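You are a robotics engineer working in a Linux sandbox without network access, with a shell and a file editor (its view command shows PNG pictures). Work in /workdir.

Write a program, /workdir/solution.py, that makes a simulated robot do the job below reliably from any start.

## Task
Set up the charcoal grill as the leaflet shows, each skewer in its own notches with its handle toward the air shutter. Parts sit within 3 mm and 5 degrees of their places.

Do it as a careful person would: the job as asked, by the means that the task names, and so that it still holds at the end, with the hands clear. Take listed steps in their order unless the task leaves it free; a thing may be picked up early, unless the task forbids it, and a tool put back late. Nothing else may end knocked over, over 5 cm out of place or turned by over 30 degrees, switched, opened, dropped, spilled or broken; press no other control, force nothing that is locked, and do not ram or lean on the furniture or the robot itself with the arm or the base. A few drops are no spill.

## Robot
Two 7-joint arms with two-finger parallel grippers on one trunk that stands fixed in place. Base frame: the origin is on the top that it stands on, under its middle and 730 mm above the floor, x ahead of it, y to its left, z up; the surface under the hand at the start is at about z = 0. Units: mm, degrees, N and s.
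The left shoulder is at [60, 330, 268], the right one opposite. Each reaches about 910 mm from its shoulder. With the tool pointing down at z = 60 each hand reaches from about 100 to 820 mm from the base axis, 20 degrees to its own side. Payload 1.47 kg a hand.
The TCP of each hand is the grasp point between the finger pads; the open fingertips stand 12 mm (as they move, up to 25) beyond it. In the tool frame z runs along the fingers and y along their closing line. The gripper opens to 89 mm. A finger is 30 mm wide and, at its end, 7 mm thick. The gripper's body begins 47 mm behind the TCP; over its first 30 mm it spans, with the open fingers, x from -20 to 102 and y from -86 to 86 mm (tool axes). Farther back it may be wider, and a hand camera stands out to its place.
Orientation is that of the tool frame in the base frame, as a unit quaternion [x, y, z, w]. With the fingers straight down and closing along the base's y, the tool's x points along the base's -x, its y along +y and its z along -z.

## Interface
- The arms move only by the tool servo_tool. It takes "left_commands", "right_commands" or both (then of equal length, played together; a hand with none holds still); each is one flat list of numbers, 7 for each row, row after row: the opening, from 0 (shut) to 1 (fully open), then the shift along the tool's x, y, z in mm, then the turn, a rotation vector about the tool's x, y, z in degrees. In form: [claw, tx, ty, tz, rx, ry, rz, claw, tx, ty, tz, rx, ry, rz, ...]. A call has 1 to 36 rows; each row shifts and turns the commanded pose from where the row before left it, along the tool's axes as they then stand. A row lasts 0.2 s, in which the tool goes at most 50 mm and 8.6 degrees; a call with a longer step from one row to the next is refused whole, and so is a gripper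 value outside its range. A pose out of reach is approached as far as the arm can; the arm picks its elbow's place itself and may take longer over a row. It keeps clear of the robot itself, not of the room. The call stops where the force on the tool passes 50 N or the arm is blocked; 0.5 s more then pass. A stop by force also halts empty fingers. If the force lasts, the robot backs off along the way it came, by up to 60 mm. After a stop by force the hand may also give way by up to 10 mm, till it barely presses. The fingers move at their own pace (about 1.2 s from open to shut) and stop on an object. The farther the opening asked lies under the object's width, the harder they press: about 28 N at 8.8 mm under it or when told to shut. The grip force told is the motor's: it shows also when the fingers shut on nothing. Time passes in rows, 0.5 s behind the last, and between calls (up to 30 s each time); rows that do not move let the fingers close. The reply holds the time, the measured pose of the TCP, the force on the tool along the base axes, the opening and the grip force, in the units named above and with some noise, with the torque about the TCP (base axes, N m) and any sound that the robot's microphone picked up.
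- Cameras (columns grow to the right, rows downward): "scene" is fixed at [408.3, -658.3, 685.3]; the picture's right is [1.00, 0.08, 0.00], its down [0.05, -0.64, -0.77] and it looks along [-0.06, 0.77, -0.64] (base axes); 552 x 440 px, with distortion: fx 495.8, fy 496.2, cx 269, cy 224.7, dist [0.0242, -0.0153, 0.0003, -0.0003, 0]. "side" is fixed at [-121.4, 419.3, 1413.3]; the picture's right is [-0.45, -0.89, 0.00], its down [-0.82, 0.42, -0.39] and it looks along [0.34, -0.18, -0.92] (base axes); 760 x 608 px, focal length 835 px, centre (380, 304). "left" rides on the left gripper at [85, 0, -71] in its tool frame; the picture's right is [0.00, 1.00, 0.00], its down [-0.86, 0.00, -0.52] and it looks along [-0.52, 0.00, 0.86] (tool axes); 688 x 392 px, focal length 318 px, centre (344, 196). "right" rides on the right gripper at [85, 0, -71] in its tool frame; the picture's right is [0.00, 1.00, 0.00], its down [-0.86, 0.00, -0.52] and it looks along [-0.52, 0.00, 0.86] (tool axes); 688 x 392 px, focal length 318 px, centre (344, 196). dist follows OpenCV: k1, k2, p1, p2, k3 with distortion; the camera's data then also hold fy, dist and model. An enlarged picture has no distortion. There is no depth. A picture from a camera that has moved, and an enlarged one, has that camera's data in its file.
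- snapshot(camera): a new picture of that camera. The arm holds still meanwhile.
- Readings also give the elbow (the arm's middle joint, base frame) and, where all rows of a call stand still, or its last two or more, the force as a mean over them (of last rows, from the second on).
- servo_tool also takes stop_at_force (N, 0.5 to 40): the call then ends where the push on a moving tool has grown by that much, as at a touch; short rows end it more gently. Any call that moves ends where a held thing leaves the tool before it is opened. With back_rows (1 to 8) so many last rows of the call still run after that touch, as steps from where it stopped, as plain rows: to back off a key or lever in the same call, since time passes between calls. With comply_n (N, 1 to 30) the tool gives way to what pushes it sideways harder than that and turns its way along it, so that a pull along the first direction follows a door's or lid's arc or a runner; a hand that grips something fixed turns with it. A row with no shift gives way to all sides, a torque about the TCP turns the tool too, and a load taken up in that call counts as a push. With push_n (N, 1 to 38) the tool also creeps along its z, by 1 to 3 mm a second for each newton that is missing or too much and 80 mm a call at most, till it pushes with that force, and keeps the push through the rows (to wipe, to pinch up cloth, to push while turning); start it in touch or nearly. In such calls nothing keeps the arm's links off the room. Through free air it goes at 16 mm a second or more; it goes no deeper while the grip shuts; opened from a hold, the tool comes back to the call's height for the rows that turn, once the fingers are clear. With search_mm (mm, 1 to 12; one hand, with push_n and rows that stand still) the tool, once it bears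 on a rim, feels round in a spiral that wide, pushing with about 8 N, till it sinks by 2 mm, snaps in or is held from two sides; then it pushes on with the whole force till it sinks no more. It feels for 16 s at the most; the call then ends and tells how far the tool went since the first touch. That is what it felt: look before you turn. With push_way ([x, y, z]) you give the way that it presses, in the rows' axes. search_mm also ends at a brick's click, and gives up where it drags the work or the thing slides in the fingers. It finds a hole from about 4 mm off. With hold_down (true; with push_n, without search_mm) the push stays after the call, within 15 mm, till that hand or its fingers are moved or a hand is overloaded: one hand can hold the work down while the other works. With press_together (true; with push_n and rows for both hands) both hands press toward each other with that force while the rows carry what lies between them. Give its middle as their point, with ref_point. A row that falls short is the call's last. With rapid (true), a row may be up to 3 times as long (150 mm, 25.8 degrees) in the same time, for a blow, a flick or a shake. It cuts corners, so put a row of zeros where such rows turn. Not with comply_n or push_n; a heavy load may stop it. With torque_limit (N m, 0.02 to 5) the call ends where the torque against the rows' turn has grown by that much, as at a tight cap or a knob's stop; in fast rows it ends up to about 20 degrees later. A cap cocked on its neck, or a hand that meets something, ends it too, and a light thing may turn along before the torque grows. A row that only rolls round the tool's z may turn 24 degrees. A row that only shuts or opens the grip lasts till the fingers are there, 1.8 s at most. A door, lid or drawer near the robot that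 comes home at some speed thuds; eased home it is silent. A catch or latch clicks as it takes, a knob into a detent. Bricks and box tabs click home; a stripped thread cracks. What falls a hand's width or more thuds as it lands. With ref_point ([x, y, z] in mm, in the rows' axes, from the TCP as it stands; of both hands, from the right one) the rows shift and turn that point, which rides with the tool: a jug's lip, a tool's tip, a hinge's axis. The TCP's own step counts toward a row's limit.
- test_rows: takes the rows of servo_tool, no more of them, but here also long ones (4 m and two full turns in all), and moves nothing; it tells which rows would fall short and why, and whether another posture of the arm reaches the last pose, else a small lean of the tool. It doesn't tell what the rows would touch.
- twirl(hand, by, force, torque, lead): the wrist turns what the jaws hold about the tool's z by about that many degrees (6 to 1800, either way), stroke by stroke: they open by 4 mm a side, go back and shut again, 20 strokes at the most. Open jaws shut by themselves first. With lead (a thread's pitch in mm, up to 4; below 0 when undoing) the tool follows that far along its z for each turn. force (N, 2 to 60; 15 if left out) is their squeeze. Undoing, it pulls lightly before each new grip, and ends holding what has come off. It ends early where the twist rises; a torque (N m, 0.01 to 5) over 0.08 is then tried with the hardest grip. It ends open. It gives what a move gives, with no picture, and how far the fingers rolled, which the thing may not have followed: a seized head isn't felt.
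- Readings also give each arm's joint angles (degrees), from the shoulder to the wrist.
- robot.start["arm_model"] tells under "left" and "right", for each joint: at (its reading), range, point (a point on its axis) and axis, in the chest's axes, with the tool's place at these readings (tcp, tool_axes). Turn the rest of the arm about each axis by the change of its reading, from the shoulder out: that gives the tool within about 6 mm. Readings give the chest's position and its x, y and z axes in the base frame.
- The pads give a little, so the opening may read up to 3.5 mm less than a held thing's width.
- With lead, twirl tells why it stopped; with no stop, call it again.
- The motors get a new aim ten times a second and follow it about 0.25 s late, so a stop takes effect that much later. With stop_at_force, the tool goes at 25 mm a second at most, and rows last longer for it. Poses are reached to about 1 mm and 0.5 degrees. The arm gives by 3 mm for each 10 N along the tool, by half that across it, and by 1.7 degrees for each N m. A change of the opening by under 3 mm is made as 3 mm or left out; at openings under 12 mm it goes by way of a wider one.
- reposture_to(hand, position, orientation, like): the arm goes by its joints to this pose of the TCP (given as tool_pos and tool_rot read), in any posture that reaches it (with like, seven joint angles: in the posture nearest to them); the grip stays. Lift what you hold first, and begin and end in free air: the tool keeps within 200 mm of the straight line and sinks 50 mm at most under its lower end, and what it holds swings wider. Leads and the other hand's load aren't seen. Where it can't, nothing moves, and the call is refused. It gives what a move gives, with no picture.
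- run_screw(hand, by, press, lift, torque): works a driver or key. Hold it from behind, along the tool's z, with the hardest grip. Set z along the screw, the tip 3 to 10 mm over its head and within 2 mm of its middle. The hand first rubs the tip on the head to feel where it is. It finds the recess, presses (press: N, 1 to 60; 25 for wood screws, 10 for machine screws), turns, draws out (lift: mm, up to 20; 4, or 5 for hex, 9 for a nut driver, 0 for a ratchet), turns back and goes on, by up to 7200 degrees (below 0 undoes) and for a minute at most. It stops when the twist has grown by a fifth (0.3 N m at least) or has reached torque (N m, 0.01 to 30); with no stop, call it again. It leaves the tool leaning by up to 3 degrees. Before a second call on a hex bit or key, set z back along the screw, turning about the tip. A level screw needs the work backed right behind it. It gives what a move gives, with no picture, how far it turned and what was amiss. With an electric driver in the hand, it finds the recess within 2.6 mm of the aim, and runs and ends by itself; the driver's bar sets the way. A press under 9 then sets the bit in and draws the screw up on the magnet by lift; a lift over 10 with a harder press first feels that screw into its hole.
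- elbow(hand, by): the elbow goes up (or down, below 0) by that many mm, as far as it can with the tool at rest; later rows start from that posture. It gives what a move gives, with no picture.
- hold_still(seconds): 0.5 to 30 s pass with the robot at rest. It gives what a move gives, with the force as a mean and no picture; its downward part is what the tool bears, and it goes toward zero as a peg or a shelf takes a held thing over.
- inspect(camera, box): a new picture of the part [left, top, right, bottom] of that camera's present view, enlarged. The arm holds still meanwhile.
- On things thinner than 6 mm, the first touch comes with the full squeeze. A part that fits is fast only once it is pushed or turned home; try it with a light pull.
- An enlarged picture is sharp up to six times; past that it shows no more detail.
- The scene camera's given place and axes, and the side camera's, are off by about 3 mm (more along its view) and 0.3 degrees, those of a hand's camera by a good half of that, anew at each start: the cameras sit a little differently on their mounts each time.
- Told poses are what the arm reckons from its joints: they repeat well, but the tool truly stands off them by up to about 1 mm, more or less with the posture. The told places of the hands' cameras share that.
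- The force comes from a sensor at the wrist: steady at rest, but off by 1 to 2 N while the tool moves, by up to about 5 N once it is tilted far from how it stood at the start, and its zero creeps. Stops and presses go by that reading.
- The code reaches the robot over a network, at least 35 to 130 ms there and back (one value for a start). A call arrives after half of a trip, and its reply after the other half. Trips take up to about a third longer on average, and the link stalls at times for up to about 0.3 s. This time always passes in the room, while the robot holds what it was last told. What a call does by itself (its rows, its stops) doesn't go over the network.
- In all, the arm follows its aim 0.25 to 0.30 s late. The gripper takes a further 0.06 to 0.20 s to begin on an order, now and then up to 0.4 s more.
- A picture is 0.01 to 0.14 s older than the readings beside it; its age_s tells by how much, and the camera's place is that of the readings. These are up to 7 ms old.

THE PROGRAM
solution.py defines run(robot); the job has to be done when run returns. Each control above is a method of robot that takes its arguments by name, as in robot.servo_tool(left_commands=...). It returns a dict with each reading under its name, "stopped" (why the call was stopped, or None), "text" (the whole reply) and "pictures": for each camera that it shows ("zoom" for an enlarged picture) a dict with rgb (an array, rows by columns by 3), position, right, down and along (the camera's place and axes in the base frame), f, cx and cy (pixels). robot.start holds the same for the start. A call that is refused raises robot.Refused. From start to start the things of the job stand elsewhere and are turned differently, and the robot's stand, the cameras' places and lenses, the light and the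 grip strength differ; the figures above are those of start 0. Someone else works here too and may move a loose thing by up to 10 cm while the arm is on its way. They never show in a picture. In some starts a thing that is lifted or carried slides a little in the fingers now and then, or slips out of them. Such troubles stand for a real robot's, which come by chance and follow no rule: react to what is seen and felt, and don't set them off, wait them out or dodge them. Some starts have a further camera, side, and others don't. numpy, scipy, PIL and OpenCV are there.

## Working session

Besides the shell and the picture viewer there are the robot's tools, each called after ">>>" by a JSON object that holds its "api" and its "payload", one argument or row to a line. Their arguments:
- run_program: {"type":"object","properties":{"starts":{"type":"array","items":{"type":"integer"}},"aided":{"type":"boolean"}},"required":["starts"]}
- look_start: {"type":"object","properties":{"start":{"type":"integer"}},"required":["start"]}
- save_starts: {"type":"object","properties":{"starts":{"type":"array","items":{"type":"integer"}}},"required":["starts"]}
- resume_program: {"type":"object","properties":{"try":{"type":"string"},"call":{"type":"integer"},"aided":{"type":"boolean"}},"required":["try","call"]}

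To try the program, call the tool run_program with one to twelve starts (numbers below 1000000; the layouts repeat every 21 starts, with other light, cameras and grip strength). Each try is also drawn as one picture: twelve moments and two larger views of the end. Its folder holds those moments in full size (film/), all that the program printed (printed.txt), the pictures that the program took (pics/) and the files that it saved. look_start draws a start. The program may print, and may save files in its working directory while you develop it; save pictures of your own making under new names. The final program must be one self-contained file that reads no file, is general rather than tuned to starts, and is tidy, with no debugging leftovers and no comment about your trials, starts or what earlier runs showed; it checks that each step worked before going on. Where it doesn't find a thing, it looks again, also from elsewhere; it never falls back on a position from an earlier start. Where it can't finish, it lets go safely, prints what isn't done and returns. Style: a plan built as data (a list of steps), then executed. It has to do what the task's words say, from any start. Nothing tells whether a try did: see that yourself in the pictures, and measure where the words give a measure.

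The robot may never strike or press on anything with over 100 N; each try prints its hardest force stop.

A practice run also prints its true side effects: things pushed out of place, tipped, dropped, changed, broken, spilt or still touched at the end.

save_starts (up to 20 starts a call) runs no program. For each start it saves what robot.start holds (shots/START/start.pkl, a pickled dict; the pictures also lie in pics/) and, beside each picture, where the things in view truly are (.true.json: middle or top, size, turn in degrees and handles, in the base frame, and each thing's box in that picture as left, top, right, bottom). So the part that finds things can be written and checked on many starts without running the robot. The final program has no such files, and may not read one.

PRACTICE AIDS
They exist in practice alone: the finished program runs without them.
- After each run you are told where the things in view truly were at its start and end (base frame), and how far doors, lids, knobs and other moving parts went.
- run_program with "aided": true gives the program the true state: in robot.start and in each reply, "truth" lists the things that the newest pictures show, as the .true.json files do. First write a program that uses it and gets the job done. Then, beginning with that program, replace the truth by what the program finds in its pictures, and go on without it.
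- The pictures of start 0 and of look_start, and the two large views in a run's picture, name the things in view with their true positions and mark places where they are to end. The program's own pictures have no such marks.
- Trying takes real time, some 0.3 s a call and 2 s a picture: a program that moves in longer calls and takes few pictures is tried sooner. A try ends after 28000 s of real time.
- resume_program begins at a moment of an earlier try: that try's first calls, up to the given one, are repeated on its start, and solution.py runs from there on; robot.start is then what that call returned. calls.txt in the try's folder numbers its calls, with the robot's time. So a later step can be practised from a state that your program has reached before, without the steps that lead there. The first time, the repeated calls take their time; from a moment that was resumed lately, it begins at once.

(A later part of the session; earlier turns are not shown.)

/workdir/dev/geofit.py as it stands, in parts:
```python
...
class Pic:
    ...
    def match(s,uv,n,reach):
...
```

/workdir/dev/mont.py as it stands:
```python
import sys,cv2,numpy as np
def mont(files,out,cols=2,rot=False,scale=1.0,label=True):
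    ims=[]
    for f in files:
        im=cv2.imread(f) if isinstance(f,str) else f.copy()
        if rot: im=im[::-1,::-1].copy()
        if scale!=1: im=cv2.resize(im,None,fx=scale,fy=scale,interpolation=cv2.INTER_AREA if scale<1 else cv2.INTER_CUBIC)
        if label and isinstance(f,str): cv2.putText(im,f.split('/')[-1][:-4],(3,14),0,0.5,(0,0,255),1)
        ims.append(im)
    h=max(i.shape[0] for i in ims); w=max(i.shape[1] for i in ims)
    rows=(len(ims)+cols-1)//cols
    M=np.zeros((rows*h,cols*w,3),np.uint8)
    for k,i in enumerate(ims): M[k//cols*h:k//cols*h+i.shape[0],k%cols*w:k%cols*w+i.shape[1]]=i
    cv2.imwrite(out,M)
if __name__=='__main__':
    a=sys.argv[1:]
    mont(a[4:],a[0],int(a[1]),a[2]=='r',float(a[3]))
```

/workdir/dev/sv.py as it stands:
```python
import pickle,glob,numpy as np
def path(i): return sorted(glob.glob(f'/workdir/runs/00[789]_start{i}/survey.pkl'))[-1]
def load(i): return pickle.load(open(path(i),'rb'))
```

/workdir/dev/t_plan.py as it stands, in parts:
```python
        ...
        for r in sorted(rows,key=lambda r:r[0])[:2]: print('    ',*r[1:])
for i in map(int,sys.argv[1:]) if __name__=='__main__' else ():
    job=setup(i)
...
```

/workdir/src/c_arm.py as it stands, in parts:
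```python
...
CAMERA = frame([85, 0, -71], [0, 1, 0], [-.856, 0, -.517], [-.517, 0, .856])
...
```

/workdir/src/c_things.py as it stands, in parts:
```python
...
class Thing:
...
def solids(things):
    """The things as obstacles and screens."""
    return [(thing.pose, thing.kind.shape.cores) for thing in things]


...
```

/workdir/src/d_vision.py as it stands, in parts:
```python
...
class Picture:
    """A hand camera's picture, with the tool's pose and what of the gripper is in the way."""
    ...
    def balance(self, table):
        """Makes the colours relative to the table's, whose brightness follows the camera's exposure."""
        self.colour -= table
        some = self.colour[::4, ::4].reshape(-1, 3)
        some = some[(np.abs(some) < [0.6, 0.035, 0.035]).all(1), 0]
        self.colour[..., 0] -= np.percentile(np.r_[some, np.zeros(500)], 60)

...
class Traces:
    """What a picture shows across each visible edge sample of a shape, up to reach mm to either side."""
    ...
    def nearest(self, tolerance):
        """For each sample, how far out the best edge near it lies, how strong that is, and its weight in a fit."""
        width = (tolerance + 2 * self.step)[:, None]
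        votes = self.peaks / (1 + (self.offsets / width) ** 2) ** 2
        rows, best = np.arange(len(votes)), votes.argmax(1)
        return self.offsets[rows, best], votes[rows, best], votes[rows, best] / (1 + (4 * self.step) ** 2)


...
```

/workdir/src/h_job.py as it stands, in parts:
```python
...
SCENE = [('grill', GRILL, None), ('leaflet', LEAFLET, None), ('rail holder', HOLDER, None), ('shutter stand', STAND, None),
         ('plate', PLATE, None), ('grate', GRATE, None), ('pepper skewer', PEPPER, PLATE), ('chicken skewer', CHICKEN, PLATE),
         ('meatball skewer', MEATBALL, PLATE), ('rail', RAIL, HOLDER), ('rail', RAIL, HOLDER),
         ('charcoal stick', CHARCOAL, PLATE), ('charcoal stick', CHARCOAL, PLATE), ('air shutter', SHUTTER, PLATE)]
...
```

```bash
cd /workdir; wc -l src/*; cut -c1-230 runs/010_start0/log.txt | head -150
```

```text
  120 src/a_geometry.py
  108 src/b_shapes.py
  119 src/c_arm.py
  148 src/c_things.py
  180 src/d_search.py
  177 src/d_vision.py
  175 src/f_body.py
  123 src/g_scene.py
  192 src/h_job.py
 1342 total
[46 79s] seen grill [280.9 133.6   0.9] -97.0 up [0. 0. 1.] 0.24
[46 79s] seen leaflet [525.7 433.1   5.3] -80.8 up [-0.    0.87  0.5 ] 0.33
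[46 79s] seen rail holder [425.  451.5   1.3] 91.2 up [ 0. -0.  1.] 0.21
[46 79s] seen shutter stand [444.1 -85.5   0.4] 90.2 up [-0. -0.  1.] 0.38
[46 79s] seen plate [ 248.3 -155.4    0.8] 81.2 up [-0. -0.  1.] 0.34
[46 79s] seen grate [267.2 523.8   0.7] 116.0 up [-0.01 -0.01  1.  ] 0.3
[46 79s] seen pepper skewer [ 219.3 -183.    24.7] 21.9 up [-0.   -0.01  1.  ] 0.23
[46 79s] seen chicken skewer [159.9 -70.3  19.3] -98.2 up [0.   0.12 0.99] 0.21
[46 79s] seen meatball skewer [464.5  73.   15. ] -35.1 up [ 0. -0.  1.] 0.31
[46 79s] seen rail [400.8 446.7  15.8] 91.3 up [-0.    0.01  1.  ] 0.33
[46 79s] seen rail [448.5 454.4  15.3] 91.3 up [-0.   -0.01  1.  ] 0.31
[46 79s] seen charcoal stick [ 466.3 -201.9   13.5] 49.9 up [0. 0. 1.] 0.3
[46 79s] seen charcoal stick [557.   72.1  13.7] 177.8 up [0.   0.01 1.  ] 0.3
[46 79s] seen air shutter [654.4 -98.4   1.4] -62.9 up [-0.01  0.96  0.29] 0.33
[56 126s] seen grill [281.5 134.5   0.7] -96.9 up [-0.  0.  1.] 0.26
[67 150s] seen air shutter [655.3 -98.7   2.6] -63.2 up [-0.    0.96  0.3 ] 0.27
[67 150s] seen chicken skewer [160.4 -70.1  19.1] -98.2 up [0.   0.12 0.99] 0.14
[67 150s] choose air shutter left 1 0 cost 1.6 pick [0.1 2. ] put [1.5 0.2]
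[77 169s] before grasp [-0.57 -0.06 -0.41 -0.25  0.09  0.17] 0.28
[82 176s] at grasp [ 0.63 -0.32 -0.33 -0.41  0.17 -0.16]
[83 178s] width 64.0 [-0.2 -0.2  0.8]
[86 182s] in hand [ 0.02  0.41 -0.16  0.08  0.   -0.01] 0.25 [-0.2  0.2 -1.2]
[92 188s] in hand [ 0.03  1.32 -0.07  0.65  0.    0.03] 0.31 [ 0.4 -0.1 -1.2]
[92 188s] grill [ 0.11  0.62 -0.    0.02  0.   -0.14] 0.26
[95 192s] in hand [ 0.04  1.24 -0.14  0.62  0.    0.07] 0.36 [ 0.4  0.1 -1.2]
[95 192s] grill [ 0.25  0.28 -0.03  0.02  0.    0.09] 0.28
[98 195s] entry [-0.21 -0.42 -0.89  0.04  0.12  0.05] [ 0.4 -0.1 -1.3] [-0.02 -0.03 -0.05]
[99 196s] lowered stopped in row 6 (left hand): the force on the tool changed by as much as was asked; the commanded pose now lies on the row's line, as far along as the tool got [-0.06  0.58 17.4  -0.13 -0.01 -0.16] [ 0.1  0.  -1
[99 196s] NOT IN
[109 209s] PLACED air shutter into its guides [-0.03 -0.84  0.94  0.57  0.03 -0.05] 0.17 1.0
[117 219s] seen grate [267.1 524.4   0. ] 116.6 up [-0.   -0.01  1.  ] 0.35
[117 219s] choose grate left 5 1 cost 0.0 pick [ 0. inf] put [0. 0.]
[121 225s] before grasp [-0.01 -0.02 -0.72  0.16  0.03  0.03] 0.34
[126 232s] at grasp [ 0.56  0.28 -0.42 -0.14 -0.21 -0.43]
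[127 234s] width 14.1 [0.  0.1 0.8]
[130 237s] in hand [ 0.13  0.84 -0.82  0.17 -0.16 -0.05] 0.26 [-0.1  0.  -5.4]
[135 243s] in hand [ 0.06  0.8  -0.75  0.07 -0.18 -0.06] 0.25 [-0.2  0.3 -5.4]
[135 243s] grill [-0.22 -0.24 -0.2  -0.06 -0.   -0.1 ] 0.22
[138 246s] in hand [ 0.01  0.84 -0.8   0.23 -0.17 -0.04] 0.23 [-0.2  0.1 -5.2]
[138 246s] grill [ 0.15 -0.35 -0.25 -0.04 -0.01  0.02] 0.26
[141 248s] entry [-0.79 -0.35  0.86  0.23  0.32 -0.22] [ 0.   0.2 -5.2] [-0.02  0.01 -0.01]
[143 258s] lowered None [ 0.15  0.75 -1.26  0.12  0.02 -0.35] [-0.1  0.1 -5.1] [-0.01  0.   -0.02]
[153 270s] PLACED grate onto the ledges [ 0.16  0.25  0.28 -0.15 -0.11 -0.24] 0.29 1.0
[163 286s] seen charcoal stick [ 466.9 -201.6   13.7] 50.0 up [ 0. -0.  1.] 0.25
[163 286s] seen chicken skewer [160.4 -70.1  19.1] -98.2 up [0.   0.12 0.99] 0.14
[163 286s] choose charcoal stick left 5 1 cost 0.4 pick [0. 0.] put [0.4 0.4]
[172 302s] before grasp [ 0.14  0.19  0.11  0.14 -0.    0.02] 0.27
[177 309s] at grasp [ 0.08 -0.19 -0.13  0.36  0.04  0.49]
[178 311s] width 26.3 [-0.2  0.2  0.5]
[181 314s] in hand [ 0.02  0.05  0.25  0.34 -0.    0.  ] 0.28 [-0.1  0.1 -0.4]
[187 322s] in hand [ 0.03 -0.46  0.78  0.43 -0.    0.  ] 0.2 [-0.1  0.1 -0.2]
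[187 322s] grill [-0.08  0.12 -0.13  0.01 -0.    0.09] 0.35
[190 326s] in hand [ 0.02 -0.48  1.12  0.56 -0.   -0.01] 0.13 [-0.2 -0.1 -0.2]
[190 326s] grill [-0.05  0.2  -0.07  0.01 -0.01  0.06] 0.32
[193 328s] entry [ 0.16 -0.33 -0.64  0.23  0.11  0.17] [-0.1  0.2 -0.2] [-0.03 -0.02 -0.02]
[194 331s] lowered stopped in row 10 (left hand): the force on the tool changed by as much as was asked; the commanded pose now lies on the row's line, as far along as the tool got [-0.03  0.37  0.64 -0.14  0.26 -0.17] [-0.3  0.  
[204 344s] PLACED first charcoal stick onto the grate [ 0.51  0.75  0.93  0.1  -0.05 -0.11] 0.26 1.0
[212 355s] seen charcoal stick [558.6  72.3  14.3] -1.7 up [ 0. -0.  1.] 0.34
[212 355s] seen shutter stand [444.8 -85.1   0.4] 89.8 up [ 0. -0.  1.] 0.15
[212 355s] choose charcoal stick right 0 0 cost 0.4 pick [0. 0.] put [0.4 0.4]
[220 369s] before grasp [ 0.02  0.04 -0.06  0.09  0.    0.18] 0.25
[225 377s] at grasp [ 0.08 -0.67  0.04 -0.17 -0.2  -0.1 ]
[226 378s] width 25.9 [-1.2 -0.7  1.1]
[229 381s] in hand [-0.05  0.05  0.22  0.37 -0.    0.03] 0.25 [-0.6 -0.5 -0.2]
[234 388s] in hand [-0.1   0.59  0.46  0.73 -0.    0.05] 0.14 [-0.4 -0.2 -0.2]
[234 388s] grill [-0.02  0.03 -0.08  0.01  0.01 -0.01] 0.32
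[237 391s] in hand [-0.11  0.65  0.82  0.83 -0.    0.06] 0.12 [-0.7 -0.6 -0.3]
[237 391s] grill [-0.17  0.25 -0.05  0.01  0.01 -0.04] 0.3
[240 394s] entry [-0.59 -0.72 -0.25 -0.1   0.12  0.06] [-0.5 -0.1 -0.5] [ 0.01 -0.07 -0.02]
[241 396s] lowered stopped in row 9 (right hand): the force on the tool changed by as much as was asked; the commanded pose now lies on the row's line, as far along as the tool got [ 1.12  0.96  1.06  0.03 -0.03 -0.06] [-0.9 -0.6 
[251 410s] PLACED second charcoal stick onto the grate [-0.43 -0.45 -0.47 -0.25  0.03 -0.15] 0.26 1.0
[260 426s] seen rail [402.1 452.1   9.1] 91.4 up [-0.  0.  1.] 0.28
[260 426s] choose rail left 0 1 cost 1.1 pick [1.1 3.4] put [0. 0.]
[264 433s] before grasp [ 0.09  0.57  0.13  0.16 -0.    0.02] 0.57
[269 440s] at grasp [ 0.04 -0.32 -0.06 -0.13 -0.36 -0.02]
[270 441s] width 5.9 [-0.1  0.2  0.5]
[273 444s] in hand [-0.65  0.03 -0.12 -0.    0.33 -0.01] 0.42 [ 0.  -0.1 -2.6]
[277 449s] in hand [-0.54 -0.06 -0.47 -0.04  0.21  0.05] 0.39 [ 0.  -0.1 -2.6]
[277 449s] grill [-0.32  0.11  0.18 -0.    0.    0.38] 0.29
[280 451s] in hand [-0.46 -0.11 -0.62 -0.07  0.13  0.07] 0.39 [ 0.   0.  -2.4]
[280 451s] grill [ 0.11 -0.08  0.08  0.   -0.01 -0.04] 0.29
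[283 454s] entry [ 0.64  0.05  0.12  0.28  0.32 -0.  ] [ 0.1  0.  -2.4] [-0.02  0.   -0.01]
[284 457s] lowered None [-0.13 -0.05  0.17 -0.1   0.    0.09] [1.4 0.5 1. ] [ 0.05 -0.06 -0.04]
[294 469s] PLACED back rail into its brackets [ 0.04  0.18 -0.02  0.25  0.07  0.08] 0.23 1.0
[301 479s] seen rail [450.1 452.9  10.3] 91.5 up [-0. -0.  1.] 0.24
[301 479s] choose rail left 0 0 cost 0.7 pick [0.7 inf] put [0. 0.]
[305 484s] before grasp [-0.1   0.21 -0.07  0.19  0.01 -0.08] 0.59
[310 491s] at grasp [-0.24  0.6  -0.34 -0.37 -0.06 -0.05]
[311 493s] width 5.9 [ 0.4 -0.2  0.3]
[314 496s] in hand [ 0.04  0.03 -0.05 -0.01  0.17 -0.03] 0.4 [ 0.  -0.3 -2.6]
[319 505s] in hand [ 0.01  0.02 -0.1  -0.04  0.18  0.03] 0.25 [ 0.2  0.  -2.5]
[319 505s] grill [-0.11  0.36  0.14 -0.01  0.01 -0.02] 0.17
[322 508s] in hand [ 0.06  0.02 -0.16 -0.06  0.1   0.05] 0.25 [ 0.  -0.2 -2.3]
[322 508s] grill [-0.29  0.25  0.22  0.   -0.01  0.38] 0.23
[325 510s] entry [-0.22  0.21  0.02 -0.06  0.13 -0.  ] [ 0.   0.1 -2.2] [-0.02  0.01  0.01]
[326 513s] lowered stopped in row 10 (left hand): the force on the tool changed by as much as was asked; the commanded pose now lies on the row's line, as far along as the tool got [-0.03 -0.36  5.18  0.03 -0.76 -0.16] [ 0.2  0.  
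[326 513s] NOT IN
[336 526s] PLACED front rail into its brackets [ 0.04 -0.08  0.08  0.    0.08  0.11] 0.14 1.0
[343 535s] seen chicken skewer [159.6 -70.1  19.3] -98.1 up [0.   0.12 0.99] 0.29
[343 535s] choose chicken skewer left 4 0 cost 3.5 pick [1.3 1.3] put [0.4 0.1]
[347 541s] before grasp [-0.04 -0.39  0.1   0.32 -0.   -0.01] 0.23
[352 548s] at grasp [ 0.24  0.01  0.04  0.06 -0.29 -0.02]
[353 549s] width 3.3 [ 0.1 -0.4  1. ]
[356 553s] in hand [-0.03 -0.11  0.58  0.16  0.    0.01] 0.07 [ 0.  -0.1 -0.2]
[356 553s] Traceback (most recent call last):
  File "solution.py", line 1364, in run
    try: _run(robot)
         ~~~~^^^^^^^
  File "solution.py", line 1342, in run
    job.carry_out(step)
    ~~~~~~~~~~~~~^^^^^^
  File "solution.py", line 1325, in carry_out
    self.pick(hand, thing, grasp)
    ~~~~~~~~~^^^^^^^^^^^^^^^^^^^^
  File "solution.py", line 1268, in pick
    self.see_load(hand, eyes.picture(hand))
    ~~~~~~~~~~~~~^^^^^^^^^^^^^^^^^^^^^^^^^^
  File "solution.py", line 1277, in see_load
    raise Trouble(f'the {thing.name} is not in the fingers as it should be')
<run_path>.Trouble: the chicken skewer is not in the fingers as it should be

[356 553s] cpu 69.29
```

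View /workdir/runs/010_start0/film.png

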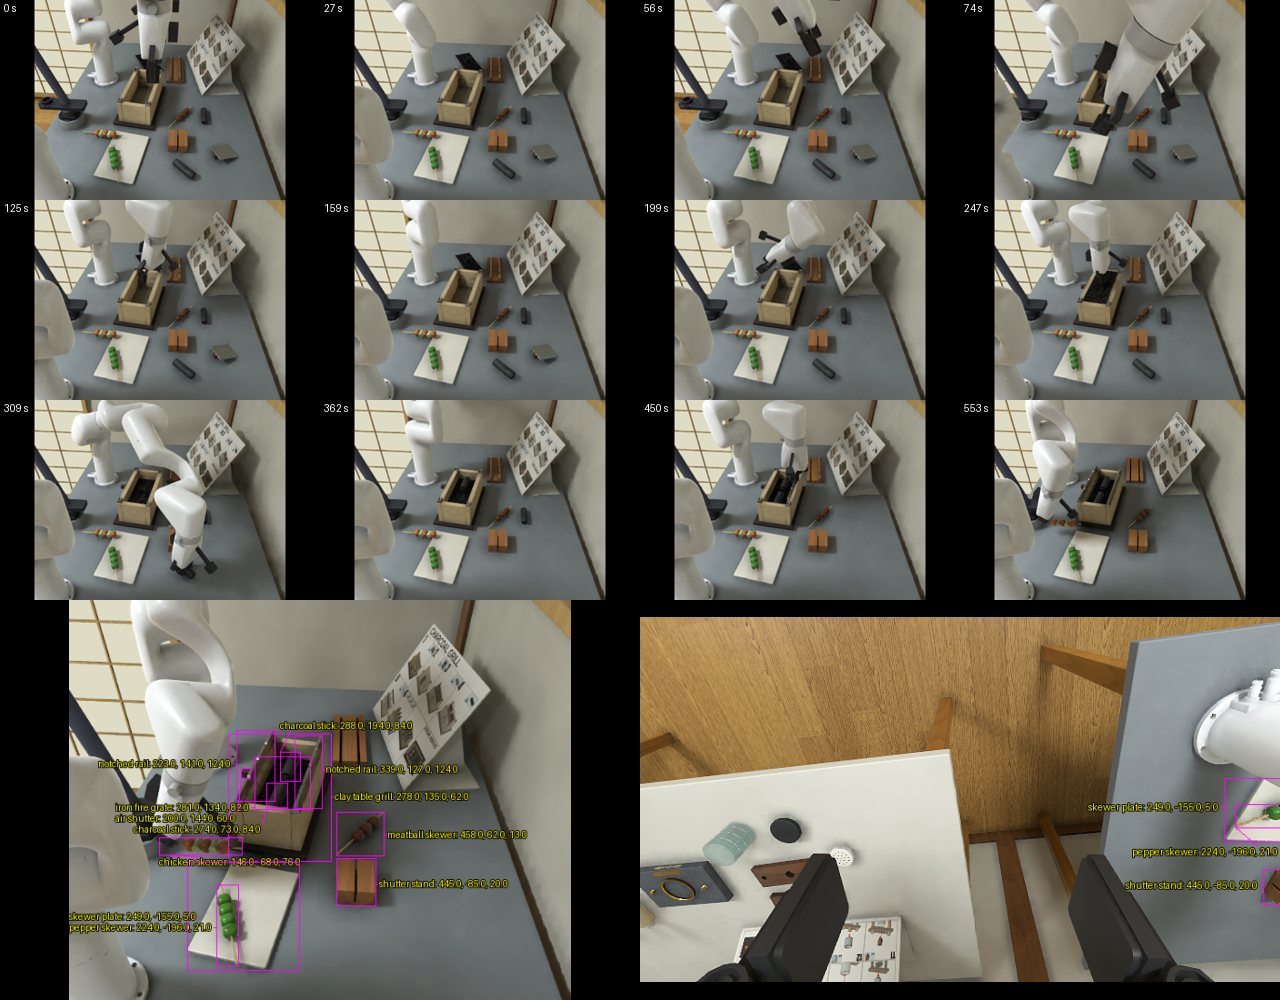

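```bash
cd /workdir; sed -n 1p runs/010_start0/replies.txt | cut -c1-900; cat > dev/rp.py <<'E'
import sys,re
run,a,b=sys.argv[1],int(sys.argv[2]),int(sys.argv[3])
for l in open(f'/workdir/runs/{run}/replies.txt'):
    n=int(l.split()[0])
    if a<=n<=b:
        h='left' if "'left" in l.split('}')[0] else 'right'
        g=lambda k:(re.search(h+'_'+k+r': (\[.*?\]|[-\d.]+)',l) or [0,''])[1]
        extra=[x for x in l.split('}',1)[1].split(' | ') if not re.match(r'\s*(left_|right_|clock|chest)',x)]
        print(l.split('}')[0].replace('_commands','')[:110],g('tool_pos'),g('tool_rot'),g('ft_force'),g('moment'),g('grip_width'),' '.join(extra)[:130])
E
python3 dev/rp.py 010_start0 93 101; python3 dev/rp.py 010_start0 320 327; grep -A12 "in hand" runs/010_start3/log.txt | tail -22 | cut -c1-200 | head -8; python3 dev/rp.py 010_start3 343 349
cat > dev/ov.py <<'E'
from lib import *
import glob
KIND={n:k for n,k,_ in SCENE}
def kept(run):
    f=open(f'/workdir/runs/{run}/kept.pkl','rb'); out=[]
    while True:
        try: out.append(pickle.load(f))
        except EOFError: break
    files=sorted(x for x in glob.glob(f'/workdir/runs/{run}/pics/*.png') if not x.split('/')[-1].startswith('000'))
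    files.sort(key=lambda x:int(x.split('/')[-1].split('_')[0]))
    for e,x in zip(out,files): e['file']=x
    for e in out:
        if e['table'] is None: e['table'],e['mount']=next(((o['table'],o['mount']) for o in out if o['hand']==e['hand'] and o['table'] is not None),(None,CAMERA))
    return out
def pic(e):
    rgb=cv2.imread(e['file'])[:,:,::-1].copy(); p=Picture(dict(rgb=rgb,f=317.7,cx=344,cy=196),e['tool'],e['opening'],e['mount']); p.rgb=rgb
    if e['table'] is not None: p.balance(e['table'])
    return p
def things(e): return [Thing(n,KIND[n],T,s) for n,T,s in e['things']]
def draw(e,on=True,zoom=1):
    p=pic(e); th=things(e); im=(255*(p.rgb[:,:,::-1]/255.)**.7).astype(np.uint8)
    if zoom!=1: im=cv2.resize(im,None,fx=zoom,fy=zoom,interpolation=cv2.INTER_CUBIC)
    for t in th if on else ():
        tr=Traces(p,t.kind.shape,t.pose,solids(o for o in th if o is not t),2)
        if not len(tr.index): continue
        _,v,w=tr.nearest(.4); P=(tr.pixels+.5)*zoom-.5
        for a,n,vv in zip(P,tr.normals,v):
            tt=n[::-1]*[1,-1]*1.2; cv2.line(im,tuple(((a-tt)*16).astype(int)),tuple(((a+tt)*16).astype(int)),(0,255,0) if vv>.2 else (0,0,255),1,cv2.LINE_AA,4)
    cv2.putText(im,str(e['call']),(3,14),0,.5,(0,0,255),1); return im
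if __name__=='__main__':
    ims=[]
    for a in sys.argv[1:]:
        if '_' in a: K=kept(a)
        else: ims.append(draw(min(K,key=lambda e:abs(e['call']-int(a.rstrip('n')))),not a.endswith('n')))
    mont(ims,'v/a.png',2)
E
dev/py dev/ov.py 010_start0 95 138 190 280 322 347 356 010_start3 346
```

```text
1 reposture_to {'hand': 'right'} clock: 2.1 | left_tool_pos: [365.3, 141.0, 348.6] | left_tool_rot: [0.0, 1.0, 0.0, 0.0] | left_ft_force: [-0.1, 0.0, 0.1] | left_moment: [0.01, -0.01, 0.0] | left_grip_width: 88.8 | left_grip_force: 0.0 | left_joint angles: [61.3, -25.4, -22.9, 119.4, -9.7, 84.3, -138.6] | left_elbow: [39.2, 412.1, 553.0] | right_tool_pos: [435.1, -424.9, 402.1] | right_tool_rot: [0.42, 0.907, -0.014, 0.009] | right_ft_force: [-0.5, -0.3, -0.1] | right_moment: [0.05, -0.08, -0.01] | right_grip_width: 88.8 | right_grip_force: 0.0 | right_joint angles: [5.6, -17.2, -15.0, 105.3, -6.2, 90.8, -139.1] | right_elbow: [23.1, -347.0, 563.0] | chest position: [-0.0, -0.0, 268.0] | chest axes: [[1.0, -0.0001, 0.0], [0.0001, 1.0, 0.0], [0.0, 0.0, 1.0]]
93 servo_tool {'left': (9, [0.0, -6.97, 0.03, 5.79, -0.03, 0.05, 0.0]) [212.6, 143.1, 159.5] [0.057, 0.904, 0.03, -0.423] [0.3, -0.1, -1.0] [-0.03, -0.05, -0.05] 64.0 left joints allow a turn about the tool's z of: [10.0, -330.0]
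94 hold_still {'seconds': 0.7 [-59.6, -776.9, 421.3] [-0.055, 0.998, -0.001, 0.0] [-0.2, -0.4, 0.6] [0.05, -0.04, 0.0] 88.8 
96 servo_tool {'left': (1, [0.0, -2.3, -0.67, 2.55, 0.44, 0.37, 0.06]) [212.1, 141.9, 155.9] [0.053, 0.902, 0.027, -0.427] [0.3, 0.0, -1.2] [-0.03, -0.04, -0.04] 64.0 left joints allow a turn about the tool's z of: [10.0, -330.0]
97 servo_tool {'left': (1, [0.0, 0.35, 0.73, -0.35, -0.08, -0.14, 0.31]) [211.6, 143.2, 156.9] [0.056, 0.902, 0.026, -0.427] [0.1, 0.0, -1.1] [-0.02, -0.05, -0.04] 64.0 left joints allow a turn about the tool's z of: [10.0, -330.0]
98 servo_tool {'left': (1, [0.0, -0.83, -0.5, -0.23, -0.04, -0.12, -0.05]) [213.0, 142.1, 156.8] [0.056, 0.902, 0.026, -0.427] [0.4, -0.1, -1.3] [-0.02, -0.03, -0.05] 64.0 left joints allow a turn about the tool's z of: [10.0, -330.0]
99 servo_tool {'left': (20, [0.0, -0.9, 0.02, 0.79, -0.0, -0.01, -0.0]), 'stop_at_force': 4 [213.0, 142.6, 151.8] [0.057, 0.902, 0.027, -0.427] [0.1, 0.0, -1.2] [-0.01, -0.04, -0.04] 64.0 left joints allow a turn about the tool's z of: [10.0, -330.0] stopped in row 6 (left hand): the force on the tool changed by as m
100 servo_tool {'left': (1, [0.86, 0.0, 0.0, 0.0, 0.0, 0.0, 0.0]) [213.1, 142.5, 152.2] [0.056, 0.902, 0.026, -0.427] [0.2, -0.1, 0.2] [-0.01, -0.05, -0.05] 75.8 left joints allow a turn about the tool's z of: [10.0, -330.0]
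101 servo_tool {'left': (6, [0.86, 7.73, -0.01, -6.34, 0.0, 0.0, 0.0]) [212.8, 142.8, 212.0] [0.056, 0.903, 0.026, -0.426] [0.3, 0.0, 0.0] [-0.03, -0.01, -0.05] 75.8 left joints allow a turn about the tool's z of: [10.0, -330.0]
320 servo_tool {'left': (3, [0.0, 0.03, 0.15, 6.98, 0.04, 0.09, 0.12]) [223.6, 141.7, 166.1] [0.749, 0.662, -0.003, -0.002] [-0.2, -0.1, -2.5] [0.01, -0.03, -0.01] 5.9 left joints allow a turn about the tool's z of: [360.0, -100.0]
321 hold_still {'seconds': 0.7 [-60.1, -776.7, 421.0] [0.062, 0.998, -0.001, -0.001] [-0.5, -0.6, 0.4] [0.07, -0.06, 0.0] 88.8 
323 servo_tool {'left': (1, [0.0, -0.05, 0.04, 2.98, -0.42, 0.06, -0.48]) [223.8, 141.3, 163.3] [0.747, 0.665, 0.001, 0.001] [0.0, -0.2, -2.4] [0.01, 0.0, 0.0] 5.9 left joints allow a turn about the tool's z of: [360.0, -100.0]
324 servo_tool {'left': (1, [0.0, 0.22, -0.21, -0.12, 0.06, -0.13, 0.0]) [223.8, 141.3, 163.4] [0.747, 0.665, 0.001, 0.001] [0.0, -0.3, -2.3] [0.03, 0.01, 0.0] 5.9 left joints allow a turn about the tool's z of: [360.0, -100.0]
325 servo_tool {'left': (1, [0.0, 0.22, -0.21, -0.02, 0.06, -0.13, 0.0]) [223.8, 141.3, 163.4] [0.747, 0.665, 0.001, 0.001] [0.0, 0.1, -2.2] [-0.02, 0.01, 0.01] 5.9 left joints allow a turn about the tool's z of: [360.0, -100.0]
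326 servo_tool {'left': (13, [0.0, 0.02, -0.02, 1.14, 0.0, -0.01, 0.0]), 'stop_at_force': 4 [223.3, 142.1, 155.2] [0.748, 0.664, -0.005, 0.006] [0.2, 0.0, -2.2] [0.01, -0.02, -0.03] 5.9 left joints allow a turn about the tool's z of: [360.0, -100.0] stopped in row 10 (left hand): the force on the tool changed by as
327 servo_tool {'left': (1, [0.2, 0.0, 0.0, 0.0, 0.0, 0.0, 0.0]) [223.4, 141.9, 155.3] [0.748, 0.664, -0.002, 0.003] [0.1, -0.2, 0.4] [0.02, 0.02, 0.0] 18.1 left joints allow a turn about the tool's z of: [360.0, -100.0]
[305 467s] grill [ 0.56  0.01 -0.09 -0.02 -0.01  0.06] 0.23
[308 470s] entry [ 0.28 -0.17  0.29 -0.35 -0.23  0.05] [ 0.3  0.8 -2.6] [-0.1   0.05  0.01]
[309 473s] lowered None [ 0.45 -0.03  0.11 -0.02  0.08  0.27] [ 0.3 -1.6 -1.4] [-0.15  0.04  0.01]
[319 486s] PLACED front rail into its brackets [ 0.56  0.67  0.16 -0.25 -0.15  0.2 ] 0.16 1.0
[326 495s] seen chicken skewer [463.  279.2  13.7] -3.0 up [0. 0. 1.] 0.27
[326 495s] choose chicken skewer right 0 0 cost 0.1 pick [0. 0.] put [1.1 0.1]
[334 510s] before grasp [ 0.   -0.62  0.03 -0.08 -0.   -0.02] 0.25
[339 518s] at grasp [-0.67 -0.07 -0.14  0.    0.05 -0.01]
344 reposture_to {'hand': 'right' [345.0, 267.0, 244.6] [0.935, 0.355, -0.001, 0.0] [0.1, -0.3, -0.9] [0.03, 0.05, 0.0] 3.3 
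345 servo_tool {'right': (14, [0.0, -3.34, -8.94, 4.76, -0.03, 0.02, 3.26]) [253.6, 305.3, 194.3] [0.997, 0.071, -0.001, -0.002] [0.0, -0.4, -1.1] [0.08, 0.05, 0.02] 3.3 right hand out of reach, approached as far as the arm can: row 11 (row 11: the arm would meet the other arm; short by 7.0 mm and 2
346 servo_tool {'right': (4, [0.0, -8.22, -3.15, 4.36, -0.04, 0.02, 3.01]) [253.9, 305.2, 194.5] [0.997, 0.071, -0.001, -0.002] [-0.1, -0.5, -0.8] [0.08, 0.04, 0.01] 3.3 right hand out of reach, approached as far as the arm can: row 1 (row 1: the arm would meet the other arm; short by 10.0 mm and 3.
```

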